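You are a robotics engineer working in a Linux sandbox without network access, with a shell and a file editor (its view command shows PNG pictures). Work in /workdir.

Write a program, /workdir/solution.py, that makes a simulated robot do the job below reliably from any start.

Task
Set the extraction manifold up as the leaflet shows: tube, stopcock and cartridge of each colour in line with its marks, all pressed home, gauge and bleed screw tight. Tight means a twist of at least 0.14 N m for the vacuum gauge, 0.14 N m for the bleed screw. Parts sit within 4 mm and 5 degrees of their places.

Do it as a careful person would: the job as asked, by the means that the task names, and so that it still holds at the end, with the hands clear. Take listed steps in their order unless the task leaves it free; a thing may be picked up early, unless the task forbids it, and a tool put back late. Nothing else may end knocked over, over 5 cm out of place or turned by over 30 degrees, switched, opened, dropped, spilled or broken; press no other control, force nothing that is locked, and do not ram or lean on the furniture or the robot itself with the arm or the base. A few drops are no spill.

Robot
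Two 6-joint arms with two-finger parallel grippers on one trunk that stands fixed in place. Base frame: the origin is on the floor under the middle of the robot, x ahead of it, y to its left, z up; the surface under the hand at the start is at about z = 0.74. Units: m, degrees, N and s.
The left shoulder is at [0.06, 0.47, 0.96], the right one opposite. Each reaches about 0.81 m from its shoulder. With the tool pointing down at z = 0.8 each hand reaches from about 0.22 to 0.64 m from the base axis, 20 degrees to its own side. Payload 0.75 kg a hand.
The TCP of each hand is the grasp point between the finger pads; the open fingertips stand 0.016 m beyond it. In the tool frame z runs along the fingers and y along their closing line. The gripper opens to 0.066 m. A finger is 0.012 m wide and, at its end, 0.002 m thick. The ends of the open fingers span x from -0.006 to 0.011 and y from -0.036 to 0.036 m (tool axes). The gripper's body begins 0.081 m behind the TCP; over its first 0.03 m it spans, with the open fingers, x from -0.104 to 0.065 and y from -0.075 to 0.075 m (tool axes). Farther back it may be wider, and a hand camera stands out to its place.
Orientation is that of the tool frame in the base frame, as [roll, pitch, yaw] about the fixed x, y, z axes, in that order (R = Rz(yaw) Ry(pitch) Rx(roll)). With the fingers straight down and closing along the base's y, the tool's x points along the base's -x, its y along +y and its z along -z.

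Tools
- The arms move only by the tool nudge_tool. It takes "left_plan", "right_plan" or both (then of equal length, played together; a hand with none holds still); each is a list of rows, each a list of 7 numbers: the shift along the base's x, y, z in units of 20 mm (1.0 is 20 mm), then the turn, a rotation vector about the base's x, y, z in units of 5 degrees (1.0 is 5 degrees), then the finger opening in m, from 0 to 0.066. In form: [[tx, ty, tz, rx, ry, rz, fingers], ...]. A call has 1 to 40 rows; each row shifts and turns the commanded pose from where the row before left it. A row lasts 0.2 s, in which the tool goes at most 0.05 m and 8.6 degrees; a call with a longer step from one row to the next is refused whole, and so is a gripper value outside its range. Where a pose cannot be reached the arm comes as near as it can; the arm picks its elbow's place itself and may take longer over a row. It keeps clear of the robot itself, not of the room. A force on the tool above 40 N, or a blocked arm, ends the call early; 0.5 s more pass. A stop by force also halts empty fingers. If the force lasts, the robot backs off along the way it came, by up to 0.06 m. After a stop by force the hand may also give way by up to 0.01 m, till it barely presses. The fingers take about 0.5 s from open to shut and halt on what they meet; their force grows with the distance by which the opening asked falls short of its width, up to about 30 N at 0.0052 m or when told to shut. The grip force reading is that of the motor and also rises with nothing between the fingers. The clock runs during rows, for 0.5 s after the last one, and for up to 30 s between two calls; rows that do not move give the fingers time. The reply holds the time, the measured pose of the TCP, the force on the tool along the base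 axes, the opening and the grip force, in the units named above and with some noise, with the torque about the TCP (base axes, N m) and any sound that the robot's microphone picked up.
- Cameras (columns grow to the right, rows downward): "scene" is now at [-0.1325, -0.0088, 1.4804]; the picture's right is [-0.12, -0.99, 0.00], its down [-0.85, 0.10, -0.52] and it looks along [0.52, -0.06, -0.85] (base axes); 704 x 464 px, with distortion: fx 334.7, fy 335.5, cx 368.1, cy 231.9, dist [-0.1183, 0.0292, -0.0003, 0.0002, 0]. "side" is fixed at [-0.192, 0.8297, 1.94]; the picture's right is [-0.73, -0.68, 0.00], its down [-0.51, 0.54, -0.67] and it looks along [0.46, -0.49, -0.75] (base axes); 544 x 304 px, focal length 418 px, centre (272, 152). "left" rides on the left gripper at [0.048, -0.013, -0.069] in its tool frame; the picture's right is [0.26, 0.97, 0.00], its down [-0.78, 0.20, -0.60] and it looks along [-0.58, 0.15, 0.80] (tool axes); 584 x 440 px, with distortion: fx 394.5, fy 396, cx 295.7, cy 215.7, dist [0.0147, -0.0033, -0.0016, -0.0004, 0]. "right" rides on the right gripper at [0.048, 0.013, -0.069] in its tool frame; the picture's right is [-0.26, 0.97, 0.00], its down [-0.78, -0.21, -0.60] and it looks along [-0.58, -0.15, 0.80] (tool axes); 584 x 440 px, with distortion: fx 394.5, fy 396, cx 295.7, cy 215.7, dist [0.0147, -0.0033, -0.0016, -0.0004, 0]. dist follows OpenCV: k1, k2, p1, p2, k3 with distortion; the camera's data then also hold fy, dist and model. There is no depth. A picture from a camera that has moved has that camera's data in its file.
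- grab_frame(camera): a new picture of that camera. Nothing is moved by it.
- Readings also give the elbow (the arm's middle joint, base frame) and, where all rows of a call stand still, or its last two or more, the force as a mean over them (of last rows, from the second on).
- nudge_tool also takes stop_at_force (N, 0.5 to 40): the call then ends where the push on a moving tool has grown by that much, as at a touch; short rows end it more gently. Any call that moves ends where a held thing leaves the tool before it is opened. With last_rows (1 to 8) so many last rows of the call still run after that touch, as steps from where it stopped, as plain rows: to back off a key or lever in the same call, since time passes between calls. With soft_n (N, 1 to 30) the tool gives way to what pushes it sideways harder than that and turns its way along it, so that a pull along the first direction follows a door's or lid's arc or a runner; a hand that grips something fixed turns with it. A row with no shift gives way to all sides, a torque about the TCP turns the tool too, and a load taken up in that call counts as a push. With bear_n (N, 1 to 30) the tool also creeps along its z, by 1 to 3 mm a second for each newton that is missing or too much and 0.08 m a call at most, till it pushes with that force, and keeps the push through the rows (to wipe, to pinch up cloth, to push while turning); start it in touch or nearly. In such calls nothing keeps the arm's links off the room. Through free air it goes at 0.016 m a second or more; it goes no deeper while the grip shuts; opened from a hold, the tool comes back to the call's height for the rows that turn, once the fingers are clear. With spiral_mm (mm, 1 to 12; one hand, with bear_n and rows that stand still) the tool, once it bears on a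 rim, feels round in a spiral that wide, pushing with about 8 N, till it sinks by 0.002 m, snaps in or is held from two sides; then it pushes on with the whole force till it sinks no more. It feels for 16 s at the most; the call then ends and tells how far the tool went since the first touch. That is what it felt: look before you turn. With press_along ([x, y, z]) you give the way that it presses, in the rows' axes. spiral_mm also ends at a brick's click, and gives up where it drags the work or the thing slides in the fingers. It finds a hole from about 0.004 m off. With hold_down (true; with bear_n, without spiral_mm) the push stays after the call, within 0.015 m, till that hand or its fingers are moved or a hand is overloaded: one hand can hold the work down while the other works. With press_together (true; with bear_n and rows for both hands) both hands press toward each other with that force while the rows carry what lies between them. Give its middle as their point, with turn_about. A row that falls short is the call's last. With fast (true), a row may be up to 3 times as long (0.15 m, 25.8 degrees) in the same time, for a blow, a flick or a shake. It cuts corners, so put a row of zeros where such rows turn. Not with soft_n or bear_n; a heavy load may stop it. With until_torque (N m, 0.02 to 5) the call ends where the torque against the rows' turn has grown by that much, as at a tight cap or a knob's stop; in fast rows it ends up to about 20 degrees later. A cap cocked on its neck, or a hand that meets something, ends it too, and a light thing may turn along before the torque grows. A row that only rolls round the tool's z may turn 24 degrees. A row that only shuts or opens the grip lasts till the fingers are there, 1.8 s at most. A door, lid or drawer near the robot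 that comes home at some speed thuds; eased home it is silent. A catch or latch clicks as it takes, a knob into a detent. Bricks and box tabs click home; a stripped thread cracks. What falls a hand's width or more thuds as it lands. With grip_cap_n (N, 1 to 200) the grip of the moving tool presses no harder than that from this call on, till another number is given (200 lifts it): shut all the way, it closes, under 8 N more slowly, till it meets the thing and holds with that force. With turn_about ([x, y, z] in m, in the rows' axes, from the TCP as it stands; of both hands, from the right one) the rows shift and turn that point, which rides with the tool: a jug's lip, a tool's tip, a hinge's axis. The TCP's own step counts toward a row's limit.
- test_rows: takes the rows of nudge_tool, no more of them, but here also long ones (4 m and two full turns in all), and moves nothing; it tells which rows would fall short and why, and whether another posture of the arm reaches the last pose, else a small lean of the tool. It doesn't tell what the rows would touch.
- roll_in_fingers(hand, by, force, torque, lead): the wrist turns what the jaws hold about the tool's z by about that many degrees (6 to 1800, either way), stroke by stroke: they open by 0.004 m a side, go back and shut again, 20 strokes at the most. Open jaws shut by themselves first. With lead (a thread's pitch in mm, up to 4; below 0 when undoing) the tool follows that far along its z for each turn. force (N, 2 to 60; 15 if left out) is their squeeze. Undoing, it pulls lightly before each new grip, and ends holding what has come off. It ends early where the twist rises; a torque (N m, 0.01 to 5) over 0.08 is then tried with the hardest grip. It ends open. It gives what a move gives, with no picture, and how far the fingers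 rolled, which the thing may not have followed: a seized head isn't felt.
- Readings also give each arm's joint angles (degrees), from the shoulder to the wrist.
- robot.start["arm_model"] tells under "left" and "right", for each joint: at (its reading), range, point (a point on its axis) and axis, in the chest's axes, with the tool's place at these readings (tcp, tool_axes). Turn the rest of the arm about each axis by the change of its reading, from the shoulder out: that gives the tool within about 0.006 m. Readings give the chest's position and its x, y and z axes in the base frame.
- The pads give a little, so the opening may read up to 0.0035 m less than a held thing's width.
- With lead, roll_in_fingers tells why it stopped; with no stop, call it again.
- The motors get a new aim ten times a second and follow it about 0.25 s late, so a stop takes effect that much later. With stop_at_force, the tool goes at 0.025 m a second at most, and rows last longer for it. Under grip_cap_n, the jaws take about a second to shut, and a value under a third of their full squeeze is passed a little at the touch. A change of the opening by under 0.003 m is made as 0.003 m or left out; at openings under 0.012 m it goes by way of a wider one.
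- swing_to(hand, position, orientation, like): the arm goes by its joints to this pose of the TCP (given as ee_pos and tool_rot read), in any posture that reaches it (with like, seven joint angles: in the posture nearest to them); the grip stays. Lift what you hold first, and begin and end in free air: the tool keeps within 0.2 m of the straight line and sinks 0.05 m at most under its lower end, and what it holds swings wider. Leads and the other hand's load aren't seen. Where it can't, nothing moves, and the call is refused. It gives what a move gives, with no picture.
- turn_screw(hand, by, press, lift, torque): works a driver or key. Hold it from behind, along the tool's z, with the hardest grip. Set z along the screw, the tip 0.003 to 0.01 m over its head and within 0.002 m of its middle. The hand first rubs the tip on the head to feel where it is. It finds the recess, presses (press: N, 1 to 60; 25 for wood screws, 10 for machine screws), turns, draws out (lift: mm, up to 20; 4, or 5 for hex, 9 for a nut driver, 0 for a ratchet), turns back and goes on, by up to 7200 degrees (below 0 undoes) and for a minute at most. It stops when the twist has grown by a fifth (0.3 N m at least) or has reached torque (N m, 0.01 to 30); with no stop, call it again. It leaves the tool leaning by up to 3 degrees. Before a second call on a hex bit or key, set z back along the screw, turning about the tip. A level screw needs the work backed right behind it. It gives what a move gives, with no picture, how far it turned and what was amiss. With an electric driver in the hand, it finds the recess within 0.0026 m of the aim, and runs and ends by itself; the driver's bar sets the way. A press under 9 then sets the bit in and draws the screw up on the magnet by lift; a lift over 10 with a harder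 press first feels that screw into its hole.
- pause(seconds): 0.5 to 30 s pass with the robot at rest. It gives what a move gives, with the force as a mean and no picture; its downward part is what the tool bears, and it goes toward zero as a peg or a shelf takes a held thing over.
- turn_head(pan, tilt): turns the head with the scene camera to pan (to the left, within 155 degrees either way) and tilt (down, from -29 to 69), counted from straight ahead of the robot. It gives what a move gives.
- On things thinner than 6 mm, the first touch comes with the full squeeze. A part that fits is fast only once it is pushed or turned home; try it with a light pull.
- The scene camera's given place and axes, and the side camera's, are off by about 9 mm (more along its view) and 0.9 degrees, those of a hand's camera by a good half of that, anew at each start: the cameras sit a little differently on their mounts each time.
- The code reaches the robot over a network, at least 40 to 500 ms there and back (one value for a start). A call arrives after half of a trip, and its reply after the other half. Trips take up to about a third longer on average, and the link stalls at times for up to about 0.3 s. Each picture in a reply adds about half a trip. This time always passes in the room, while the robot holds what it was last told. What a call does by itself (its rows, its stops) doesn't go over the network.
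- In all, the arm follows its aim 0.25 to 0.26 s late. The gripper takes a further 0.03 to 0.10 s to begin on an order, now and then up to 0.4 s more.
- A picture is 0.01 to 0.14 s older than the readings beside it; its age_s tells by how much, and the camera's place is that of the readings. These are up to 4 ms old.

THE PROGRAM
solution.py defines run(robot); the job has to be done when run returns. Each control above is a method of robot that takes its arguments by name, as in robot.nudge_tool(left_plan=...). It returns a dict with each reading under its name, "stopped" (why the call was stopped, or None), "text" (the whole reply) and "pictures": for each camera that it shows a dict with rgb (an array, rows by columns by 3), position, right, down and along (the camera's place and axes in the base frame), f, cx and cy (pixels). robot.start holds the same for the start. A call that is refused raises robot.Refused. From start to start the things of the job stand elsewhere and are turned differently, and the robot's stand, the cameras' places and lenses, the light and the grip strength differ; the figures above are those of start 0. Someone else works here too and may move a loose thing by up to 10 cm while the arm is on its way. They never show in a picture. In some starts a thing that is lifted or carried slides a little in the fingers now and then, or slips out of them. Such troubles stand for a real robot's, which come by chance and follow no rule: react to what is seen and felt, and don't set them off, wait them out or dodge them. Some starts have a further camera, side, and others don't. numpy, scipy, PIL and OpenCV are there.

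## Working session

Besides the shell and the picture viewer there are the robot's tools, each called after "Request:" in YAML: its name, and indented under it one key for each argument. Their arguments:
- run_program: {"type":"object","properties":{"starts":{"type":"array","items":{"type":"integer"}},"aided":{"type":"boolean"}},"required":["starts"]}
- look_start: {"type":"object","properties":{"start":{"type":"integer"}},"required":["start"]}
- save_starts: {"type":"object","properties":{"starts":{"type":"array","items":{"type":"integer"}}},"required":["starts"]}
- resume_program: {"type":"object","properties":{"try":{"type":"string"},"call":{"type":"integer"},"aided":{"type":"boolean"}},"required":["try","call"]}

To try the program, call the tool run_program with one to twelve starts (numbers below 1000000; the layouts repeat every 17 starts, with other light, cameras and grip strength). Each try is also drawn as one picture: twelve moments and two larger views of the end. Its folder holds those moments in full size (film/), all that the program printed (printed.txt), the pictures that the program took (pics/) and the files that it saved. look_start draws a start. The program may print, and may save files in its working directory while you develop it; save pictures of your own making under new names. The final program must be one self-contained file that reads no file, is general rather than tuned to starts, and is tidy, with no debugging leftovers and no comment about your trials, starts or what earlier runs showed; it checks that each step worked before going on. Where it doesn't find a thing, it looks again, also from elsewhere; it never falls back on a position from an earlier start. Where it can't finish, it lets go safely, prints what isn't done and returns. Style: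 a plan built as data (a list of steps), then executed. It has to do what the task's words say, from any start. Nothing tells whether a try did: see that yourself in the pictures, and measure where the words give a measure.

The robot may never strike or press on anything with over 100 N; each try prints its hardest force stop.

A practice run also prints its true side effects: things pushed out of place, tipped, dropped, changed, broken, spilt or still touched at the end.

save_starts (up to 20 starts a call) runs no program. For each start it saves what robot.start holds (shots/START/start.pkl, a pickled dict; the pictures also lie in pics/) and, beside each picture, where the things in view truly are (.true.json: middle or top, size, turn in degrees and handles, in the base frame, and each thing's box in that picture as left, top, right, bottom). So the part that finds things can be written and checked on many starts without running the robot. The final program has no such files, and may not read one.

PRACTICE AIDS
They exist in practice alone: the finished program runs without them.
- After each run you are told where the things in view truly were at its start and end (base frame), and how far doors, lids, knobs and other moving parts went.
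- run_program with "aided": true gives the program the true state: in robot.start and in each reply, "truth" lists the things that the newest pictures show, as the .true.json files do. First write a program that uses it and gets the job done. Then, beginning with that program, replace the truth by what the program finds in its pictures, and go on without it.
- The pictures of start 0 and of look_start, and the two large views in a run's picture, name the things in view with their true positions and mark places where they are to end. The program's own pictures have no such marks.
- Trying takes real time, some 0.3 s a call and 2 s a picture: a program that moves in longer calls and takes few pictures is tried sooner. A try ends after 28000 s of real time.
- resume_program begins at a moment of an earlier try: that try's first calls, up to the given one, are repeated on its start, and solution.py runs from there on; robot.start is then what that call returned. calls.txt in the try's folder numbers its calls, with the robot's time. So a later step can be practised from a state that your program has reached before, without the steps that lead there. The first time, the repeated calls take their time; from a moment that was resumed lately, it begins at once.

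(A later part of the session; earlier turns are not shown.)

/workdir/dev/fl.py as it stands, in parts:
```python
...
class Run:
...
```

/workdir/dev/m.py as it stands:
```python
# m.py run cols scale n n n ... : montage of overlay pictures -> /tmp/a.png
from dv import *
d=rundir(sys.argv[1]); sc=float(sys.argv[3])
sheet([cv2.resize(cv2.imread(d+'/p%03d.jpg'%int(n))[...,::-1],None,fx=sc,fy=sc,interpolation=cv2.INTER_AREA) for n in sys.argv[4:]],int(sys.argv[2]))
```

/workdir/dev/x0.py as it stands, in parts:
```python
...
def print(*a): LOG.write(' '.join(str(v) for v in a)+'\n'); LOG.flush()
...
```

```bash
cd /workdir/dev; d=$(ls -d /workdir/runs/052_start78*/); grep -nE ' lid|lid ' $d/log.txt | head -20 | cut -c1-200; python m.py 052_start78 2 0.9 98 99 100 101; python - <<'P'
from fl import *
L=Run('052_start78')
for r in L.fits:
    if r['n'] in (98,): print({k:(v if k in('n','k','who') else type(v).__name__) for k,v in r.items()})
P
```

```text
70:[23 74s] CAL right lid [-0.78 -0.05  0.06  3.26 -0.31  3.9 ] [ 0.1 -4.7 -0.9] map [ 0.5 -0.1 -0.2] own [-2.5  0.2  0.1] res [-0.3  0.   0.1 -0.1 -0.8  0. ] rms 0.64
113:[37 116s] lid (281.7 -355.2 740.0|0.0 0.0 -83.1)
175:[62 172s] load (0.4 -0.5 19.7|0.0 0.0 0.3) slid (2.0 0.0 -5.4|0.1 -1.1 -0.2)
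264:[104 269s] load (0.4 0.1 33.6|0.1 0.1 -0.2) slid (-1.5 0.1 0.1|0.0 0.0 0.3)
268:[106 272s] load (0.8 0.6 0.1|0.1 -0.2 -0.0) slid (-1.6 0.2 0.2|0.1 0.1 0.2)
343:[143 328s] load (-0.4 0.8 36.2|0.1 0.5 0.0) slid (-1.7 -0.3 1.3|-0.3 1.8 0.2)
347:[145 332s] load (-0.4 1.2 1.7|0.3 0.4 -0.1) slid (-1.6 -0.0 1.3|-0.1 1.7 0.1)
397:[169 368s] load (-1.1 0.8 34.4|0.2 0.8 0.1) slid (-1.9 -0.3 1.9|-0.4 1.7 -0.0)
401:[171 371s] load (-0.6 0.8 0.5|0.4 0.8 0.1) slid (-1.9 -0.1 1.9|-0.1 1.7 -0.1)
453:[195 410s] load (-1.1 -0.9 36.1|0.0 1.0 -0.2) slid (-3.3 -0.4 -9.8|0.1 -1.3 0.4)
457:[197 413s] load (-1.4 -0.9 7.8|0.0 1.3 -0.2) slid (-4.2 -0.3 -9.6|0.2 -0.6 0.2)
471:[203 422s] load (-1.6 0.3 34.5|0.1 -0.4 0.2) slid (-2.6 -0.7 -9.8|0.0 -1.8 0.5)
475:[205 426s] load (-0.3 0.3 7.5|0.2 -0.4 -0.1) slid (-3.2 -0.2 -9.7|0.2 -1.3 0.1)
491:[212 435s] load (-1.0 -0.4 35.8|-0.4 0.1 0.2) slid (-3.6 -0.7 -9.7|0.0 -1.0 0.5)
495:[214 439s] load (-0.1 -0.5 7.9|-0.3 0.1 -0.2) slid (-4.2 -0.3 -9.6|0.1 -0.6 0.1)
509:[219 446s] load (-1.5 -1.1 32.5|-0.1 3.0 -0.8) slid (-7.2 -0.2 -12.0|0.1 2.5 -0.3)
513:[221 450s] load (-1.5 -0.4 10.8|0.1 2.5 -1.0) slid (-7.5 0.4 -12.2|0.4 2.7 -0.6)
525:[226 457s] load (-2.3 0.2 34.3|0.1 1.8 0.2) slid (-8.9 0.2 -12.1|0.3 3.8 -0.6)
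529:[228 461s] load (-1.6 -0.2 3.9|-0.0 1.9 0.0) slid (-9.2 0.1 -11.8|0.2 3.9 -0.6)
577:[251 496s] load (-0.6 -0.2 33.3|-0.3 0.0 -0.1) slid (-1.7 0.3 0.8|-0.1 1.4 -0.2)
{'n': 98, 'k': 96, 'call': 'int', 'who': 'find<look<sight<fetch', 'frame': 'ndarray', 'bench': 'ndarray', 'model': 'Model', 'others': 'list', 'guess': 'ndarray', 'a': 'tuple', 'kw': 'dict', 'result': 'ndarray', 'truth': 'list'}
```

View /tmp/a.png

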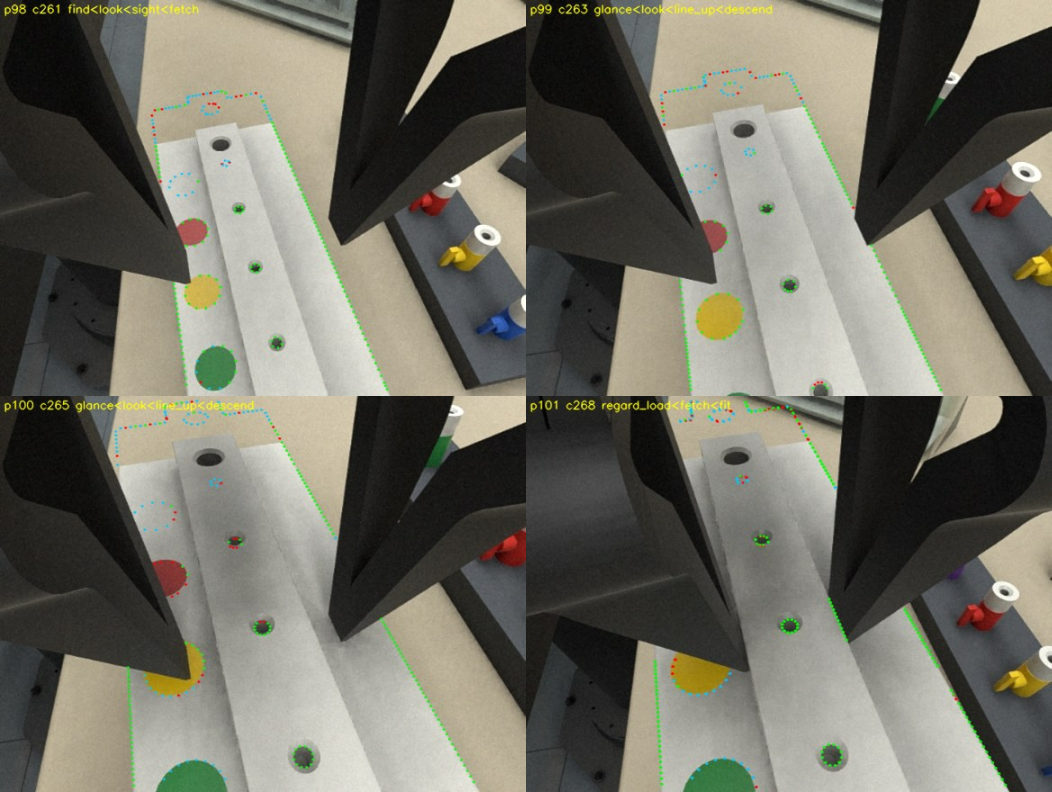

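```bash
cd /workdir/dev; cat p4_things.py dbg.py drun.py
```

```text
# ----------------------------------------------------------------------------------------------
# The things on the bench (sizes in mm; each has its origin under its middle)
# ----------------------------------------------------------------------------------------------

Part = namedtuple("Part", "kind colour")
GAUGE, BLEED = Part("gauge", "black"), Part("bleed screw", "brass")
PORT_PITCH, RACK_PITCH = 34, 37
THREAD_X, THREAD_START, THREAD_END = 116, 48.5, 42.3
SEATS = {"tube": 4, "gauge": THREAD_START, "bleed screw": THREAD_START, "stopcock": 42, "cartridge": 70}
BANDS = {"tube": 62, "cartridge": 59, "stopcock": 17}
TANK_FLOOR, TANK_RIM, LID_LEGS, LID_TOP, CARRIER_TOP = 6, 95, 28, 50, 51
STACKING = {"tank": 0.0, "carrier": TANK_FLOOR * MM, "lid": (TANK_RIM - LID_LEGS) * MM}


def seat_at(x, z, yaw=0):
    return planar(x * MM, 0, yaw, z * MM)


def seat_of(part, seat):
    """The inverse of seat_at; only a stopcock has a direction."""
    return seat[0, 3] / MM, seat[2, 3] / MM, yaw_of(seat) * (part.kind == "stopcock")


def seat_for(part):
    """Where a part belongs, on the carrier or on the lid."""
    x = (COLOURS.index(part.colour) - 2) * PORT_PITCH if part.kind in BANDS else THREAD_X * (1 - 2 * (part == GAUGE))
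    return seat_at(x, SEATS[part.kind])


def part_solids(part, x=0, z=0, yaw=0):
    """The solids of a small part whose lowest point is at x, z. What stands high on the lid is no guide
    to the lid's pose."""
    def ring(diameter, bottom, top, look, trust=1.0):
        return Cylinder(x, 0, diameter, z + bottom, z + top, look, trust * (z <= SEATS["stopcock"]))

    if part.kind == "tube":
        return [ring(15, 2, 8, "clear", 0), ring(16, 8, 50, "clear", 0.5), ring(16, 50, 73.5, part.colour),
                ring(16, 73.5, 75, "clear", 0.2)]
    if part.kind == "cartridge":
        return [ring(4, 0, 10, "clear", 0.3), ring(16, 12, 46, "clear", 0.5), ring(16, 46, 72, part.colour),
                ring(20, 72.5, 74, "clear", 0.2)]
    if part.kind == "stopcock":
        handle = [box(2.8, (-14.6, -10.7), (10.4, 25.5), part.colour), box(6, (-10.7, 0), (15, 21), part.colour, 0)]
        return [ring(4, 0, 8, "white", 0.3), ring(12, 8, 26, part.colour), ring(12, 26, 36, "white"),
                *[Hull(apply(seat_at(x, z, yaw), s.corners) / MM, s.look, s.trust) for s in handle]]
    stem = [ring(8, 0, 8, "brass", 0), ring(13, 8, 17, "brass", 0)]
    if part.kind == "gauge":
        return stem + [ring(40, 17, 34, "black"), ring(37.5, 34, 35, "black"), ring(35.8, 35, 35, "white")]
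    return stem + [ring(25.6, 17, 28.3, "brass"), ring(24.6, 28.3, 29, "brass")]


class Thing:
    """Something that stands on the bench, with the small parts that it holds."""

    def __init__(self, name, size, solids, probes, walls=None):
        self.name, self.size, self.solids, self.own_probes = name, size, solids, probes
        self.walls = walls
        self.holds = {}
        self.frame = None
        self.stack = [self]
        self._models = {}

    @property
    def is_rack(self):
        return self.name.endswith("rack")

    @property
    def bulk(self):
        """What a hand must keep clear of."""
        return self.walls or self.model

    def outline(self, margin=0.0):
        """The corners of its footprint, in its own axes."""
        half = np.array(self.size[:2]) * MM / 2 + margin
        return np.array([(x * half[0], y * half[1], 0) for x, y in ((1, 1), (-1, 1), (-1, -1), (1, -1))])

    @property
    def model(self):
        key = frozenset(self.holds.items())
        if key not in self._models:
            parts = [solid for part, seat in self.holds.items() for solid in part_solids(part, *seat)]
            self._models[key] = Model(self.solids + parts)
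        return self._models[key]

    @property
    def probes(self):
        """Points of the thing, with the kind of surface that shows there."""
        marks = {kind: (height, "vivid") for kind, height in BANDS.items()}
        marks.update({"gauge": (35, "white"), "bleed screw": (27, "yellow")})
        return self.own_probes + [(x, 0, z + marks[part.kind][0], marks[part.kind][1], 2)
                                  for part, (x, z, *_) in self.holds.items()]

    def move_to(self, frame):
        """Shifts and turns it on the map, with all that it stands on or that stands on it."""
        change = frame @ inverse(self.frame)
        for thing in self.stack:
            x, y, _ = apply(change, thing.frame[:3, 3])
            thing.frame = planar(x, y, yaw_of(change), thing.frame[2, 3]) @ pose(rotation=thing.frame[:3, :3])

    def carry(self, thing):
        thing.stack = self.stack
        self.stack.append(thing)

    @contextmanager
    def lacking(self, part):
        """Leaves one part out for a while."""
        holds, self.holds = self.holds, {other: seat for other, seat in self.holds.items() if other != part}
        try:
            yield
        finally:
            self.holds = holds

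    def seat(self, part):
        return seat_at(*self.holds[part])


def grid(xs, ys, zs, kind, weight=1.0):
    return [(x, y, z, kind, weight) for x in xs for y in ys for z in zs]


def make_tank():
    """Each glass surface tints what lies behind it, so the tank is made of thin sheets."""
    def sheet(level):
        return level - 0.05, level

    solids = [box(279.4, 77.4, (-2, TANK_RIM), "glass edges"), box(268.4, 66, (7, TANK_RIM), "glass edges"),
              box(268.4, 66, sheet(7), "glass", 0)]
    for side in (1, -1):
        for x, y, bottom in ((139.7, 38.7, -2), (134.2, 33, 7)):
            solids += [box(2 * x, sheet(side * y), (bottom, TANK_RIM), "glass", 0),
                       box(sheet(side * x), 2 * y, (bottom, TANK_RIM), "glass", 0)]
        solids += [box(279.4, (side * 33, side * 38.7), sheet(TANK_RIM), "glass", 0),
                   box((side * 134.2, side * 139.7), 66, sheet(TANK_RIM), "glass", 0)]
    probes = grid((-132, -90, -45, 0, 45, 90, 132), (-33, 33), (8, 48, 87), "tinted")
    walls = [box(280, (side * 33, side * 39), (0, TANK_RIM), "glass", 0) for side in (1, -1)]
    walls += [box((side * 134, side * 140), 78, (0, TANK_RIM), "glass", 0) for side in (1, -1)]
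    return Thing("tank", (280, 78, TANK_RIM), solids, probes, Model(walls))


def make_carrier():
    solids = [box(265, 62.5, (0, 3), "white"), box(244, 38, (45, CARRIER_TOP), "white"),
              box(172, 30, (3, 17), "grey", 0)]
    solids += [Cylinder(side * 108, 0, 14, 3, 84, "white") for side in (1, -1)]
    probes = grid((-112, -88, -51, -17, 17, 51, 88, 112), (-13, 0, 13), (CARRIER_TOP,), "white", 0.4)
    probes += grid((-125, 125), (-24, 24), (4,), "white", 0.5)
    for index, colour in enumerate(COLOURS):
        x = (index - 2) * PORT_PITCH
        solids += [Cylinder(x, 0, 17.5, CARRIER_TOP, CARRIER_TOP, "grey", 0.4),
                   box((x - 9, x + 9), (-19.1, -11.5), (45, CARRIER_TOP + 0.1), colour)]
        probes += [(x, -15, CARRIER_TOP, colour, 2), (x, 0, CARRIER_TOP, "dark", 0.6)]
    return Thing("carrier", (265, 62, 84), solids, probes)


def make_lid():
    solids = [box(280, 78, (30, 38), "white"), box(279, 77, (LID_LEGS, 30), "black", 0),
              box(265, 26, (38, LID_TOP), "white"), box((132, 152), 6, (41, 47), "brass", 0)]
    solids += [Cylinder(x, y, 8, 1, LID_LEGS, "black", 0.5) for x in (-129, 129) for y in (-28, 28)]
    solids += [Cylinder(x, 0, 11, LID_TOP, LID_TOP, "grey", 0.5) for x in (-THREAD_X, THREAD_X)]
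    probes = grid((-130, -95, 95, 130), (-30, 30), (38,), "white") + grid((-51, -17, 17, 51), (0, 30), (44,), "white")
    for index, colour in enumerate(COLOURS):
        x = (index - 2) * PORT_PITCH
        solids += [Cylinder(x, -26, 16.8, 38, 38, colour), Cylinder(x, 0, 4.3, LID_TOP - 1.3, LID_TOP - 1.3, "dark", 2, 3)]
        probes.append((x, -26, 38, colour, 3))
    return Thing("lid", (304, 78, LID_TOP), solids, probes)


def make_leaflet():
    """A board that leans back from the front edge of its footprint."""
    board = Hull([(x, y, z) for x in (-212, 212) for y, z in ((-80, 0), (80, 257), (80, 0))], "white", 0)
    probes = []
    for share in (0.04, 0.3, 0.6, 0.96):
        y, z = 160 * share - 80, round(257 * share)
        probes += grid((-200, -140, -70, 0, 70, 140, 200), (y,), (z,), "white")
        probes += grid((-226, 226), (y,), (z,), "white", -1)
    probes += grid((-200, -100, 0, 100, 200), (-92,), (0,), "white", -1)
    probes += grid((-200, -100, 0, 100, 200), (88,), (272,), "white", -1)
    return Thing("leaflet", (424, 160, 257), [board], probes)


def make_stray(part):
    """A small part on its own; its one probe is the middle of its colour."""
    stray = Thing(f"{part.colour} {part.kind}", (40, 40, 75), [], [(0, 0, {**BANDS, "gauge": 26, "bleed screw": 20}[part.kind], part.colour, 1)])
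    stray.holds = {part: (0, 0)}
    return stray


# For each kind of rack: its length, width and height, and how high above the bench its parts stand.
RACKS = {"tube": (190, 44, 30, 4), "cartridge": (190, 44, 34, 4), "stopcock": (190, 48, 16, 8),
         "screw": (130, 56, 18, 10)}


def make_rack(kind, colours=COLOURS):
    length, width, height, foot = RACKS[kind]
    xs, ys = np.linspace(-1, 1, 6) * (length / 2 - 6), (6 - width / 2, width / 2 - 6)
    probes = grid(xs, ys, (3, height), "dark", 0.5)
    probes += grid((-length / 2 - 12, length / 2 + 12), (0,), (height // 2,), "dark", -1)
    rack = Thing(kind + " rack", (length, width, height), [box(length, width, (0, height), "dark")], probes)
    if kind == "screw":
        rack.holds = {BLEED: (-33, foot), GAUGE: (33, foot)}
    else:
        rack.holds = {Part(kind, colour): ((index - 2) * RACK_PITCH, foot) for index, colour in enumerate(colours)}
    return rack
import pickle as _pk, time as _time, os as _os, sys as _sys
np.set_printoptions(precision=3, suppress=True, linewidth=200)
Cylinder.through = 0
_LOG = open('log.txt', 'w'); _REC = []; _S = {'n': 0, 'calls': 0, 'clock': 0.0, 'grabs': 0}
def log(*a): _LOG.write('[%d %.0fs] ' % (_S['calls'], _S['clock']) + ' '.join(str(v) for v in a) + '\n'); _LOG.flush()
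def rec(tag, r): _REC.append((tag, r))
def save(): _pk.dump(_REC, open('log.pkl', 'wb'))
def fmt(f): return '(%.1f %.1f %.1f|%.1f %.1f %.1f)' % (*f[:3, 3] * 1e3, *np.degrees(turn_vector(f[:3, :3])))
def _who():
    f, o = _sys._getframe(2), []
    while f and len(o) < 4:
        if f.f_code.co_name[0] not in '<_' and f.f_code.co_name not in ('send', 'glide', 'reach', 'run', 'fit_at'): o.append(f.f_code.co_name)
        f = f.f_back
    return '<'.join(o)
_fit0 = Fit.__init__
def _fit(self, picture, model, others, guess, *a, **k):
    _fit0(self, picture, model, others, guess, *a, **k)
    if not hasattr(picture, 'n'): _S['n'] += 1; picture.n = _S['n']; picture.drawn = []
    m = self.matches; who = _who()
    if 'make_out' in who: return
    log('   fit p%d %s s%.2f w%.2f d%.2f n%d ch' % (picture.n, who, self.support, self.weakest, self.doubt * 1e3, m.count), (self.change[:3] * 1e3).round(1), np.degrees(self.change[3:]).round(1))
    if 'read_rack' not in who and 'make_out' not in who: _REC.append(dict(n=picture.n, k=_S['grabs'] - 1, call=_S['calls'], who=who, frame=picture.frame.copy(), bench=picture.bench, model=model, others=others, guess=guess, a=a, kw=k, result=self.frame, truth=_S.get('last', {}).get('truth')))
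    if 'read_rack' in who and self.support < 0.75: return
    e, q = self._nearest(m.predict(self.frame), 1.0)
    picture.drawn.append((picture.project(apply(self.frame, m.points)), e, q))
    im = np.clip(picture.colours * picture.bench * (170 / picture.bench.mean()), 0, 255).astype('uint8')
    for px, e, q in picture.drawn:
        for p, ee, qq in zip(px, e, q):
            cv2.circle(im, tuple(int(v) for v in np.clip(p, -99, 999) * 16), 12, (0, 255, 0) if abs(ee) < 1.5 and qq > 0.12 else (255, 0, 0) if qq > 0.12 else (0, 200, 255), -1, cv2.LINE_AA, 4)
    im = np.ascontiguousarray(im[::-1, ::-1, ::-1]); cv2.putText(im, 'p%d c%d %s' % (picture.n, _S['calls'], who), (4, 14), 0, 0.42, (0, 255, 255), 1, cv2.LINE_AA)
    cv2.imwrite('p%03d.jpg' % picture.n, im, [1, 88])
Fit.__init__ = _fit
class Spy:
    def __init__(self, robot): self._r = robot
    def __getattr__(self, name):
        f = getattr(self._r, name)
        if name in ('start', 'Refused'): return f
        def call(*a, **k):
            plan = next((x for x in k if x.endswith('_plan')), None); left = _S.get('drop')
            if plan and left is not None and plan[:-5] == _S['dropper'] and k[plan][0][6] == 0:
                rows = k[plan]; _S['drop'] -= len(rows)
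                if _S['drop'] < 0:
                    _S['drop'] = None; wide = min(_S['held'] + 0.012, 0.066)
                    f(**{plan: rows[:left] + [[*w[:6], wide] for w in rows[left:left + 2]][:40 - left]}); _S['calls'] += 1
                    r = dict(f(**{plan: [[0.0] * 7]}), stopped='forced drop'); _S['calls'] += 1; _S['last'] = r; log('FORCED DROP')
                    return r
            r = f(*a, **k); _S['calls'] += 1; _S['clock'] = r.get('clock', _S['clock']); _S['last'] = r
            _S['grabs'] += name == 'grab_frame'
            if name == 'grab_frame' and 'heard' in r['text']: log('GRAB HEARD', [l for l in r['text'].split('\n') if 'heard' in l])
            if name != 'grab_frame':
                h = 'left' if 'left_plan' in k or k.get('hand') == 'left' else 'right'; rows = k.get(h + '_plan', [])
                o = {x: v for x, v in k.items() if not x.endswith('plan')}
                extra = [l[:150] for l in dict.fromkeys(r['text'].split('\n')) if not l.startswith(('left_', 'right_', 'clock', 'chest', 'head', 'left joints', 'right joints', 'stops so far'))]
                log('   ', name[:5], h[0], len(rows), _who(), o or '', 'F', np.array(r[h + '_contact_force']), 'w%.1f' % (r[h + '_grip_width'] * 1e3), 'z%.1f' % (r[h + '_ee_pos'][2] * 1e3), *extra)
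            return r
        return call
_glide0 = Arm.glide
def _glide(self, *t, **k):
    r = _glide0(self, *t, **k); e = self.tool[:3, 3] - t[-1][:3, 3]
    log('      miss', (e * 1e3).round(1), np.degrees(turn_vector(self.tool[:3, :3] @ t[-1][:3, :3].T)).round(1), *(('sag', np.degrees(self.sag).round(2), 'play', np.degrees(self.play).round(2)) if _S.get('kf') else ()))
    return r
Arm.glide = _glide
def truth(*names):
    for t in _S['last'].get('truth', []):
        if any(n.replace(' tube', ' collection').replace('black ', '').replace('brass ', '').replace(' cartridge', ' ') in t['name'] and n.split()[-1] in t['name'] for n in names): log('   TRUE', t['name'], *[t.get(k) for k in ('centre', 'yaw', 'tilt', 'foot_top_z')])

def rel(a, b):
    b = b.replace(' tube', ' collection')
    T = [[t for t in _S['last'].get('truth', []) if n in t['name']] for n in (a, b)]
    if T[0] and T[1]:
        p, q = T[0][0], T[1][0]; f = planar(*p['centre'][:2], p['yaw'], BENCH)
        log('   TRUE', b, 'in', a, (apply(inverse(f), q['centre']) * 1e3).round(1), 'yaw', wrap(q['yaw'] - p['yaw']), 'tilts', p.get('tilt'), q.get('tilt'), 'foot', q['foot_top_z'], 'base', p['centre'], p['yaw'])
    else: log('   TRUE unseen', a, b)

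DROPS = {}
def random_drops(robot, n, kinds):
    g = np.random.default_rng(int(abs(robot.start['left_ee_pos'][0] * 1e4 + robot.start['right_ee_pos'][1] * 3e5)))
    for kind in g.choice(kinds, n, replace=n > len(kinds)):
        DROPS.setdefault(g.choice(COLOURS) + ' ' + kind if kind in BANDS else str(kind), []).append(int(g.integers(4, 27)))
    log('DROPS', DROPS)
_close0 = Fitter.close_on
def _close(self, name, *a):
    _close0(self, name, *a); _S['held'] = self.width; todo = DROPS.get(name)
    if todo and 'tighten' not in _who() + _sys._getframe(1).f_code.co_name: _S['drop'], _S['dropper'] = todo.pop(0), self.side
Fitter.close_on = _close
_let0 = Fitter.let_go
def _let(self, *a, **k): _S['drop'] = None; _let0(self, *a, **k)
Fitter.let_go = _let
_make0 = make_out
def make_out(bench, views):
    frame = _make0(bench, views); st = bench.stray
    _REC.append(dict(n=-2, ks=[v.k for v in views], frames=[v.picture.frame for v in views], bench=views[0].picture.bench, scenes=[v.scene for v in views], name=st.name, part=next(iter(st.holds), None), result=frame, call=_S['calls'], truth=_S['last'].get('truth'), things=[(t.name, t.frame, dict(t.holds)) for t in bench.things], ground=bench.ground))
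    return frame
_sur0 = Surplus.__init__
def _sur(self, *a, **k): _sur0(self, *a, **k); self.k = _S['grabs'] - 1
Surplus.__init__ = _sur
class _P(_pk.Pickler):
    def persistent_id(self, o):
        if isinstance(o, Spy): return 'robot'
        if isinstance(o, type) and globals().get(o.__name__) is o: return o.__name__
def checkpoint(crew):
    _P(open('ck%d.pkl' % _S['calls'], 'wb')).dump((crew, dict(_S, last={})))
    log('CK', _S['calls'], 'step', _S['step'])
def restore(robot):
    class U(_pk.Unpickler):
        def persistent_load(self, p): return robot if p == 'robot' else globals()[p]
    crew, s = U(open(RESUME, 'rb')).load(); _S.update(s, grabs=0); b = crew.bench
    for h in crew.hands: h.__dict__.setdefault('drags', [4.0])
    if hasattr(b, 'bare'): b.ground = cv2.erode(b.bare, np.ones((5, 5))); crew.aside = []
    b.__dict__.setdefault('stray', None); crew.swings = list(getattr(crew, 'swings', (-15, 75, -35, 35, -75, 15))); crew.__dict__.setdefault('mapped', True)
    for t in b.things: t._models = {}
    for h in crew.hands:
        if h.linkage.limits[4, 0] < 0: h.linkage.limits += np.radians([8, -8]); h.linkage.limits[3], h.linkage.limits[4, 0] = np.radians((-120, 120)), np.radians(10)
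    return crew
def _alarm(*a): raise RuntimeError('watchdog')
def run(robot):
    import signal; signal.signal(signal.SIGALRM, _alarm); signal.alarm(int(WATCH))
    robot = Spy(robot); crew = restore(robot) if RESUME else Crew(robot); first = _S.get('step', 0); trouble = None
    if RANDOM: random_drops(robot, *RANDOM)
    if RESUME: c = make_carrier(); crew.bench.carrier.solids, crew.bench.carrier.own_probes, crew.bench.carrier._models = c.solids, c.own_probes, {}
    h = crew.holder
    if h and h.width < 3 * MM:
        e, h.load, h.choice = h.choice.errand, None, None; crew.bench.lose(e.source, e.part, h.tool[:3, 3]); trouble = Trouble('old drop')
    for i, (words, step, *args) in list(enumerate(PLAN))[first:LAST]:
        _S['step'] = i; log('######', i, words); checkpoint(crew)
        for attempt in range(TRIES):
            try:
                if trouble: crew.recover(trouble)
                trouble = None; step(crew, *args); break
            except Trouble as t:
                trouble = t; log('TROUBLE', type(t).__name__, t, '@', _tb()); checkpoint(crew)
            except Exception:
                log('CRASH', repr(_sys.exc_info()[1]), _tb()); print('crashed in', words); _dump(); return
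        else: print('failed in', words, trouble); _dump(); return
    _dump(); log('DONE')
def _tb():
    import traceback; return '<'.join('%s:%d' % (f.name, f.lineno) for f in traceback.extract_tb(_sys.exc_info()[2])[:0:-1])
def _dump(): _P(open('fits.pkl', 'wb')).dump(_REC)
```

```bash
cd /workdir/dev; cat p1_base.py p2_solids.py; cat p8_racks.py
```

```text
"""Sets up a vacuum extraction manifold with a two-armed robot.

The arms are soft and their readings are only roughly true, so every grasp and every insertion
is steered by the hand's own camera: solid models of the parts are fitted to the edges in its
pictures. The scene camera supplies a map of the bench, which is used to plan the grasps and to
slide the tank to where the working arm reaches it.
"""
from collections import namedtuple
from contextlib import contextmanager, suppress
from functools import lru_cache
from itertools import islice, product

import cv2
import numpy as np
from scipy.optimize import least_squares, linear_sum_assignment
from scipy.sparse import csr_matrix
from scipy.sparse.csgraph import dijkstra
from scipy.spatial import ConvexHull
from scipy.spatial.distance import cdist
from scipy.spatial.transform import Rotation

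MM = 0.001
BENCH = 0.74
UP = np.array([0.0, 0.0, 1.0])
COLOURS = ("red", "yellow", "green", "blue", "purple")


class Trouble(Exception):
    """A step could not be done."""


class Hopeless(Exception):
    """A step cannot be done, however often it is tried."""


class Lost(Trouble):
    """A thing is not where the map has it."""

    def __init__(self, thing):
        super().__init__(f"the {thing.name} was not found")
        self.thing = thing


class Moved(Trouble):
    """A thing has turned up in another place, so that the way to it must be planned anew."""


# ----------------------------------------------------------------------------------------------
# Poses: 4 x 4 matrices, metres and degrees
# ----------------------------------------------------------------------------------------------

def turn(vector):
    return cv2.Rodrigues(np.asarray(vector, float))[0]


def turn_vector(matrix):
    return Rotation.from_matrix(matrix).as_rotvec()


def pose(place=(0, 0, 0), rotation=None):
    result = np.eye(4)
    result[:3, 3] = place
    if rotation is not None:
        result[:3, :3] = rotation
    return result


def planar(x, y, yaw, z=0.0):
    return pose((x, y, z), turn(UP * np.radians(yaw)))


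def lift(height):
    return pose(UP * height)


def inverse(frame):
    rotation = frame[:3, :3].T
    return pose(-rotation @ frame[:3, 3], rotation)


def apply(frame, points):
    return np.asarray(points, float) @ frame[:3, :3].T + frame[:3, 3]


def yaw_of(frame):
    return np.degrees(np.arctan2(frame[1, 0], frame[0, 0]))


def lean_of(frame):
    return np.degrees(np.arccos(np.clip(frame[2, 2], -1, 1)))


def wrap(angle):
    return (angle + 180) % 360 - 180


def unit(vectors):
    return vectors / (np.linalg.norm(vectors, axis=-1, keepdims=True) + 1e-12)


def tool_pose(place, heading, tilt=0.0):
    """The tool pointing down, then leant by tilt so that it points toward the heading."""
    leant = turn((0, -np.radians(tilt), 0)) @ np.diag([-1.0, 1.0, -1.0])
    return pose(place, turn(UP * np.radians(heading)) @ leant)


# ----------------------------------------------------------------------------------------------
# Solid models
# ----------------------------------------------------------------------------------------------

# How each material looks, as a multiple of the bench's red, green and blue, and how opaque it is.
LOOKS = {
    "white": (1.20, 1.27, 1.42, 1.0),
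    "grey": (0.60, 0.63, 0.70, 1.0),
    "dark": (0.41, 0.45, 0.54, 1.0),
    "black": (0.22, 0.23, 0.27, 1.0),
    "finger": (0.16, 0.17, 0.19, 1.0),
    "brass": (0.80, 0.62, 0.17, 1.0),
    "clear": (0.62, 0.68, 0.78, 0.65),
    "glass": (0.62, 0.82, 0.85, 0.14),
    "glass edges": (1.0, 1.0, 1.0, 0.0),
    "red": (1.10, 0.38, 0.40, 1.0),
    "yellow": (1.30, 1.18, 0.40, 1.0),
    "green": (0.42, 0.88, 0.60, 1.0),
    "blue": (0.42, 0.65, 1.38, 1.0),
    "purple": (0.72, 0.52, 1.18, 1.0),
}
SIDE_LIGHT = np.array([0.56, 0.53, 0.48])
EDGE_SPACING = 1.25 * MM


class Hull:
    """A convex solid with flat faces. trust tells how far a fit may rely on its edges."""

    through = 0

    def __init__(self, corners, look, trust=1.0):
        self.corners, self.look, self.trust = np.array(corners, float) * MM, look, trust
        hull = ConvexHull(self.corners)
        self.planes = hull.equations[np.unique(hull.equations.round(5), axis=0, return_index=True)[1]]
        self.lines = sorted(
            tuple(sorted(set(hull.simplices[face]) & set(hull.simplices[other])))
            for face, others in enumerate(hull.neighbors) for other in others
            if face < other and hull.equations[face, :3] @ hull.equations[other, :3] < 0.95)

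    def edges(self):
        points, tangents = [], []
        for first, second in self.lines:
            start, span = self.corners[first], self.corners[second] - self.corners[first]
            count = int(np.linalg.norm(span) / EDGE_SPACING - 0.33)
            points.append(start + np.outer((np.arange(count) + 1) / (count + 1), span))
            tangents.append(np.tile(unit(span), (count, 1)))
        return np.vstack(points), np.vstack(tangents)


class Cylinder:
    """An upright cylinder; one of no height is a printed disc or the mouth of a hole. A countersunk mouth
    shows through the last few mm of what lies over it."""

    def __init__(self, x, y, diameter, bottom, top, look, trust=1.0, through=0):
        self.flat, self.through = top == bottom, through * MM
        top += 0.05 * self.flat
        self.shape = np.array([x, y, diameter / 2, bottom, top]) * MM
        self.look, self.trust = look, trust
        x, y, radius = x * MM, y * MM, diameter / 2 * MM
        self.corners = np.array([(x + radius * np.cos(a), y + radius * np.sin(a), z * MM)
                                 for a in np.arange(8) * np.pi / 4 for z in (bottom, top)])

    def edges(self):
        x, y, radius, bottom, top = self.shape
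        count = 24 if radius > 5.3 * MM else 12
        angles = np.arange(count) * 2 * np.pi / count
        outward = np.column_stack([np.cos(angles), np.sin(angles), 0 * angles])
        heights = (top,) if self.flat else (bottom, top)
        return (np.vstack([(x, y, z) + radius * outward for z in heights]),
                np.vstack([np.cross(UP, outward)] * len(heights)))

    def outline(self, eye):
        """Points on the two lines that bound the cylinder as seen from the eye."""
        x, y, radius, bottom, top = self.shape
        count = int((top - bottom) / (1.5 * MM) - 0.33)
        toward = np.arctan2(eye[1] - y, eye[0] - x)
        spread = np.arccos(min(1.0, radius / (np.hypot(eye[0] - x, eye[1] - y) + 1e-9)))
        return np.array([(x + radius * np.cos(a), y + radius * np.sin(a), z)
                         for a in (toward - spread, toward + spread)
                         for z in np.linspace(bottom, top, max(count, 0) + 2)[1:-1]]).reshape(-1, 3)


def box(xs, ys, zs, look, trust=1.0):
    """A box between the given limits in mm; a single number stands for a width about zero."""
    xs, ys, zs = [(-v / 2, v / 2) if np.isscalar(v) else v for v in (xs, ys, zs)]
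    return Hull([(x, y, z) for x in xs for y in ys for z in zs], look, trust)


class Model:
    """Solids that are fixed to one another."""

    def __init__(self, solids):
        self.solids = solids
        self.rounds = [s for s in solids if isinstance(s, Cylinder)]
        hulls = [s for s in solids if isinstance(s, Hull)]
        self.shapes = np.array([s.shape for s in self.rounds]).reshape(-1, 5)
        most = max([len(s.planes) for s in hulls], default=1)
        self.planes = np.array([np.resize(s.planes, (most, 4)) for s in hulls]).reshape(-1, most, 4)
        self.looks = np.array([LOOKS[s.look] for s in self.rounds + hulls])
        self.corners = np.vstack([s.corners for s in solids])
        self.fixed_edges = [(*s.edges(), s) for s in solids if s.trust]

    def edges(self, eye):
        """Points, tangents, trust and glassiness of all edges that may show from the eye."""
        found = list(self.fixed_edges)
        for solid in self.rounds:
            if solid.trust:
                points = solid.outline(eye)
                found.append((points, np.tile(UP, (len(points), 1)), solid))
        counts = [len(f[0]) for f in found]
        return (np.vstack([f[0] + f[2].through * unit(eye - f[0]) for f in found]), np.vstack([f[1] for f in found]),
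                np.repeat([f[2].trust for f in found], counts),
                np.repeat([f[2].look.startswith("glass") for f in found], counts))

    def gap(self, points):
        """How far each point is from the nearest solid, at least."""
        sideways = np.linalg.norm(points[:, None, :2] - self.shapes[:, :2], axis=2) - self.shapes[:, 2]
        rounds = np.maximum(sideways, np.maximum(self.shapes[:, 3] - points[:, 2:], points[:, 2:] - self.shapes[:, 4]))
        hulls = (self.planes[..., :3] @ points.T + self.planes[..., 3:]).max(1).T
        return np.hstack([rounds, hulls]).min(1)

    def hits(self, eye, rays, up=UP):
        """Distance to each solid along each ray (infinite for a miss), and whether it is hit from above."""
        with np.errstate(divide="ignore", invalid="ignore"):
            offset = eye[:2] - self.shapes[:, :2]
            flat = (rays[:, :2] ** 2).sum(1)[:, None] + 1e-12
            half = rays[:, :2] @ offset.T
            root = np.sqrt(half ** 2 - flat * ((offset ** 2).sum(1) - self.shapes[:, 2] ** 2))
            low, high = [(self.shapes[:, k] - eye[2]) / rays[:, 2:] for k in (3, 4)]
            side, cap = (-half - root) / flat, np.minimum(low, high)
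            enter, leave = np.maximum(side, cap), np.minimum((-half + root) / flat, np.maximum(low, high))
            round_hits = np.where((enter < leave) & (enter > 0), enter, np.inf) - [s.through for s in self.rounds]
            round_tops = (cap > side) & (rays[:, 2:] < 0)
            slope = (rays @ self.planes[..., :3].reshape(-1, 3).T).reshape(len(rays), *self.planes.shape[:2])
            reach = -(self.planes[..., :3] @ eye + self.planes[..., 3]) / slope
            entries = np.where(slope < 0, reach, -np.inf)
            enter, leave = entries.max(2), np.where(slope > 0, reach, np.inf).min(2)
            hull_hits = np.where((enter < leave) & (enter > 0), enter, np.inf)
            hull_tops = (self.planes[..., :3] @ up)[np.arange(len(self.planes)), entries.argmax(2)] > 0.8
        return np.hstack([round_hits, hull_hits]), np.hstack([round_tops, hull_tops])


def lowest(model, frame):
    return apply(frame, model.corners)[:, 2].min()


def trace(scene, eye, rays, reach=None):
    """The colour that each ray meets in a scene of (model, pose) pairs, and how much light gets
    as far as reach."""
    distances, tops, looks = [], [], []
    for model, frame in scene:
        distance, top = model.hits(apply(inverse(frame), eye), rays @ frame[:3, :3], frame[2, :3])
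        met = np.isfinite(distance).any(0)
        distances.append(distance[:, met])
        tops.append(top[:, met])
        looks.append(model.looks[met])
    distances, tops, looks = np.hstack(distances), np.hstack(tops), np.vstack(looks)
    order = np.argsort(distances, 1)[:, :9]
    distances, tops = np.take_along_axis(distances, order, 1), np.take_along_axis(tops, order, 1)
    opacity = looks[order, 3] * np.isfinite(distances)
    colours = looks[order, :3] * np.where((tops | (opacity < 1))[..., None], 1.0, SIDE_LIGHT)
    through = np.cumprod(np.column_stack([np.ones(len(rays)), 1 - opacity]), 1)
    colour = (colours * (opacity * through[:, :-1])[..., None]).sum(1) + through[:, -1:]
    if reach is None:
        return colour
    return colour, np.prod(1 - opacity * (distances < reach[:, None] - 0.4 * MM), 1)


# ----------------------------------------------------------------------------------------------
# The survey: what the racks hold, and how far the arms are off their readings
# ----------------------------------------------------------------------------------------------

ARM_DOUBT = np.r_[np.radians([0.8, 0.3, 0.3, 3.0, 2.0, 2.5]), np.array([4, 4, 3]) * MM]
# How far the scene camera's map may be off as a whole, and each thing on it (x, y, yaw).
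MAP_DOUBT, PLACE_DOUBT = np.array([14 * MM, 12 * MM, 0.7]), np.array([7 * MM, 7 * MM, 2.5])
# From where a rack is looked at, one try after the other: swing, tilt, distance, and how far it is searched for.
RACK_VIEWS = ((0, 25, 0.25, 0.03), (0, 20, 0.27, 0.04), (20, 15, 0.27, 0.04), (-20, 30, 0.25, 0.06))
Sighting = namedtuple("Sighting", "hand readings thing in_tool")


def shown(picture, kinds, frame, points, kind):
    """For each row of points of a thing (mm), how much of it looks like a kind of surface."""
    pixels = picture.project(apply(frame, np.array(points) * MM))
    return (picture.sample(pixels, kinds[kind]) * picture.shows(pixels)).mean(1)


def read_rack(picture, kinds, others, kind, rough, reach):
    """Takes the rack for one of this kind; returns how well that holds, the rack and its fit."""
    rack = make_rack(kind)
    frame = search_bench(picture, kinds, rack.probes, rough[:2, 3], (reach, reach),
                         yaw_of(rough) + np.arange(-10, 11, 2), 2 * MM, 1)[0][1]
    slots, certainty = (np.arange(5) - 2) * RACK_PITCH, 1.0
    for _ in range(2):
        if kind != "screw":
            band = [[(x + dx, 0, RACKS[kind][3] + BANDS[kind] + dz) for dx in (-3, 0, 3) for dz in (-5, -2, 2, 5)]
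                    for x in slots]
            evidence = np.array([shown(picture, kinds, frame, band, colour) for colour in COLOURS]).T
            order = linear_sum_assignment(-evidence)[1]
            rack, certainty = make_rack(kind, [COLOURS[k] for k in order]), evidence[range(5), order].min()
        fit = Fit(picture, rack.model, others, frame, **ROUGH_LOOK)
        frame = fit.frame
    if kind == "stopcock":
        handles = [[(x, -13, z) for z in (20, 23, 26)] for x in slots]
        certainty = min(certainty, shown(picture, kinds, frame, handles, "vivid").mean())
    return sound(fit) * (certainty > 0.3) * fit.support, rack, fit


class Survey:
    """Finds the errors of both arms and the places of things that best fit all sightings of those things."""

    def __init__(self, bench, hands):
        self.bench, self.hands, self.sightings, self.kinds = bench, hands, [], set(RACKS)
        self.rough = {thing: thing.frame for thing in bench.things}

    def read(self, hand, rack):
        """Learns from close by what a rack holds."""
        place, middle = rack.frame[:3, 3], UP * 0.6 * rack.model.corners[:, 2].max()
        facing = hand.bearing(place) + wrap(2 * (yaw_of(rack.frame) + 90 - hand.bearing(place))) / 2
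        guesses = [(kind, angle) for kind in self.kinds for angle in (0, 180)[:1 + (kind in ("stopcock", "screw"))]]
        for swing, tilt, distance, reach in RACK_VIEWS:
            hand.travel(hand.view(place + middle, facing + swing, tilt, distance), within=10 * MM)
            picture = hand.picture()
            kinds, others = kinds_in(picture), hand.scene(rack.model)
            (score, read, fit), kind, angle = max(
                ((read_rack(picture, kinds, others, kind, rack.frame @ planar(0, 0, angle), reach), kind, angle)
                 for kind, angle in guesses), key=lambda found: (found[0][0], found[0][2].support))
            log('READ', rack.name, kind, '%.2f' % score, fmt(inverse(rack.frame @ planar(0, 0, angle)) @ fit.frame))  #D
            if score > 0.72:
                self.kinds.remove(kind)
                read.frame, self.rough[read] = rack.frame @ planar(0, 0, angle), self.rough.pop(rack) @ planar(0, 0, angle)
                self.bench.racks[self.bench.racks.index(rack)] = read
                return self.record(hand, read, fit.frame)
            place = fit.frame[:3, 3] if fit.support > 0.6 else rack.frame[:3, 3]
        raise Trouble(f"the {rack.name} cannot be made out")

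    def record(self, hand, thing, seen):
        if np.linalg.norm((seen - thing.frame)[:2, 3]) > (35 if self.sightings else 60) * MM:
            self.sightings = [sighting for sighting in self.sightings if sighting.thing is not thing]
            self.rough[thing] = planar(*seen[:2, 3], yaw_of(seen), BENCH) @ inverse(thing.frame) @ self.rough[thing]
        self.sightings.append(Sighting(hand, hand.joints - hand.offsets, thing, inverse(hand.tool) @ seen))
        best = least_squares(self._misfit, np.zeros(21 + 3 * len(self.rough)), loss="soft_l1", f_scale=3)
        errors, frames = self._unpack(best.x)
        for other, error in errors.items():
            other.correct(error[:6], error[6:])
        for other, frame in frames.items():
            other.frame = frame
        log('CAL', hand.side, thing.name, np.degrees(hand.offsets).round(2), (hand.shift * 1e3).round(1), 'map', best.x[18:21].round(1), 'own', best.x[21:].reshape(-1, 3)[list(frames).index(thing)].round(1), 'res', best.fun[-6:].round(1), 'rms %.2f' % best.fun[len(best.x):].std())  #D

    def _unpack(self, unknowns):
        whole, changes = planar(*unknowns[18:21] * MAP_DOUBT), unknowns[21:].reshape(-1, 3) * PLACE_DOUBT
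        return (dict(zip(self.hands, unknowns[:18].reshape(2, 9) * ARM_DOUBT)),
                {thing: whole @ frame @ planar(*change) for (thing, frame), change in zip(self.rough.items(), changes)})

    def _misfit(self, unknowns):
        errors, frames = self._unpack(unknowns)
        misfits = [unknowns]
        for hand, readings, thing, in_tool in self.sightings:
            tool = pose(errors[hand][6:] - hand.shift) @ hand.linkage.tool(readings + errors[hand][:6])
            off = inverse(frames[thing]) @ tool @ in_tool
            misfits += [off[:3, 3] / MM, 3 * np.degrees(turn_vector(off[:3, :3]))]
        return np.concatenate(misfits)

    def circle(self, hand, thing):
        """Sights one thing from several sides."""
        for swing, tilt in ((-80, 20), (-35, 0), (35, 35), (80, 15)):
            place = thing.frame[:3, 3] + UP * 0.04
            view = hand.view(place, hand.bearing(place) + swing, tilt, 0.24)
            if np.isfinite(hand.strain(view)) and hand.clearance([view], hand_points(WIDEST)) > 0.04:
                hand.travel(view, within=15 * MM)
                fit = hand.find(hand.picture(), thing, manner=ROUGH_LOOK)
                if fit and fit.support > 0.6:
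                    self.record(hand, thing, fit.frame)
```

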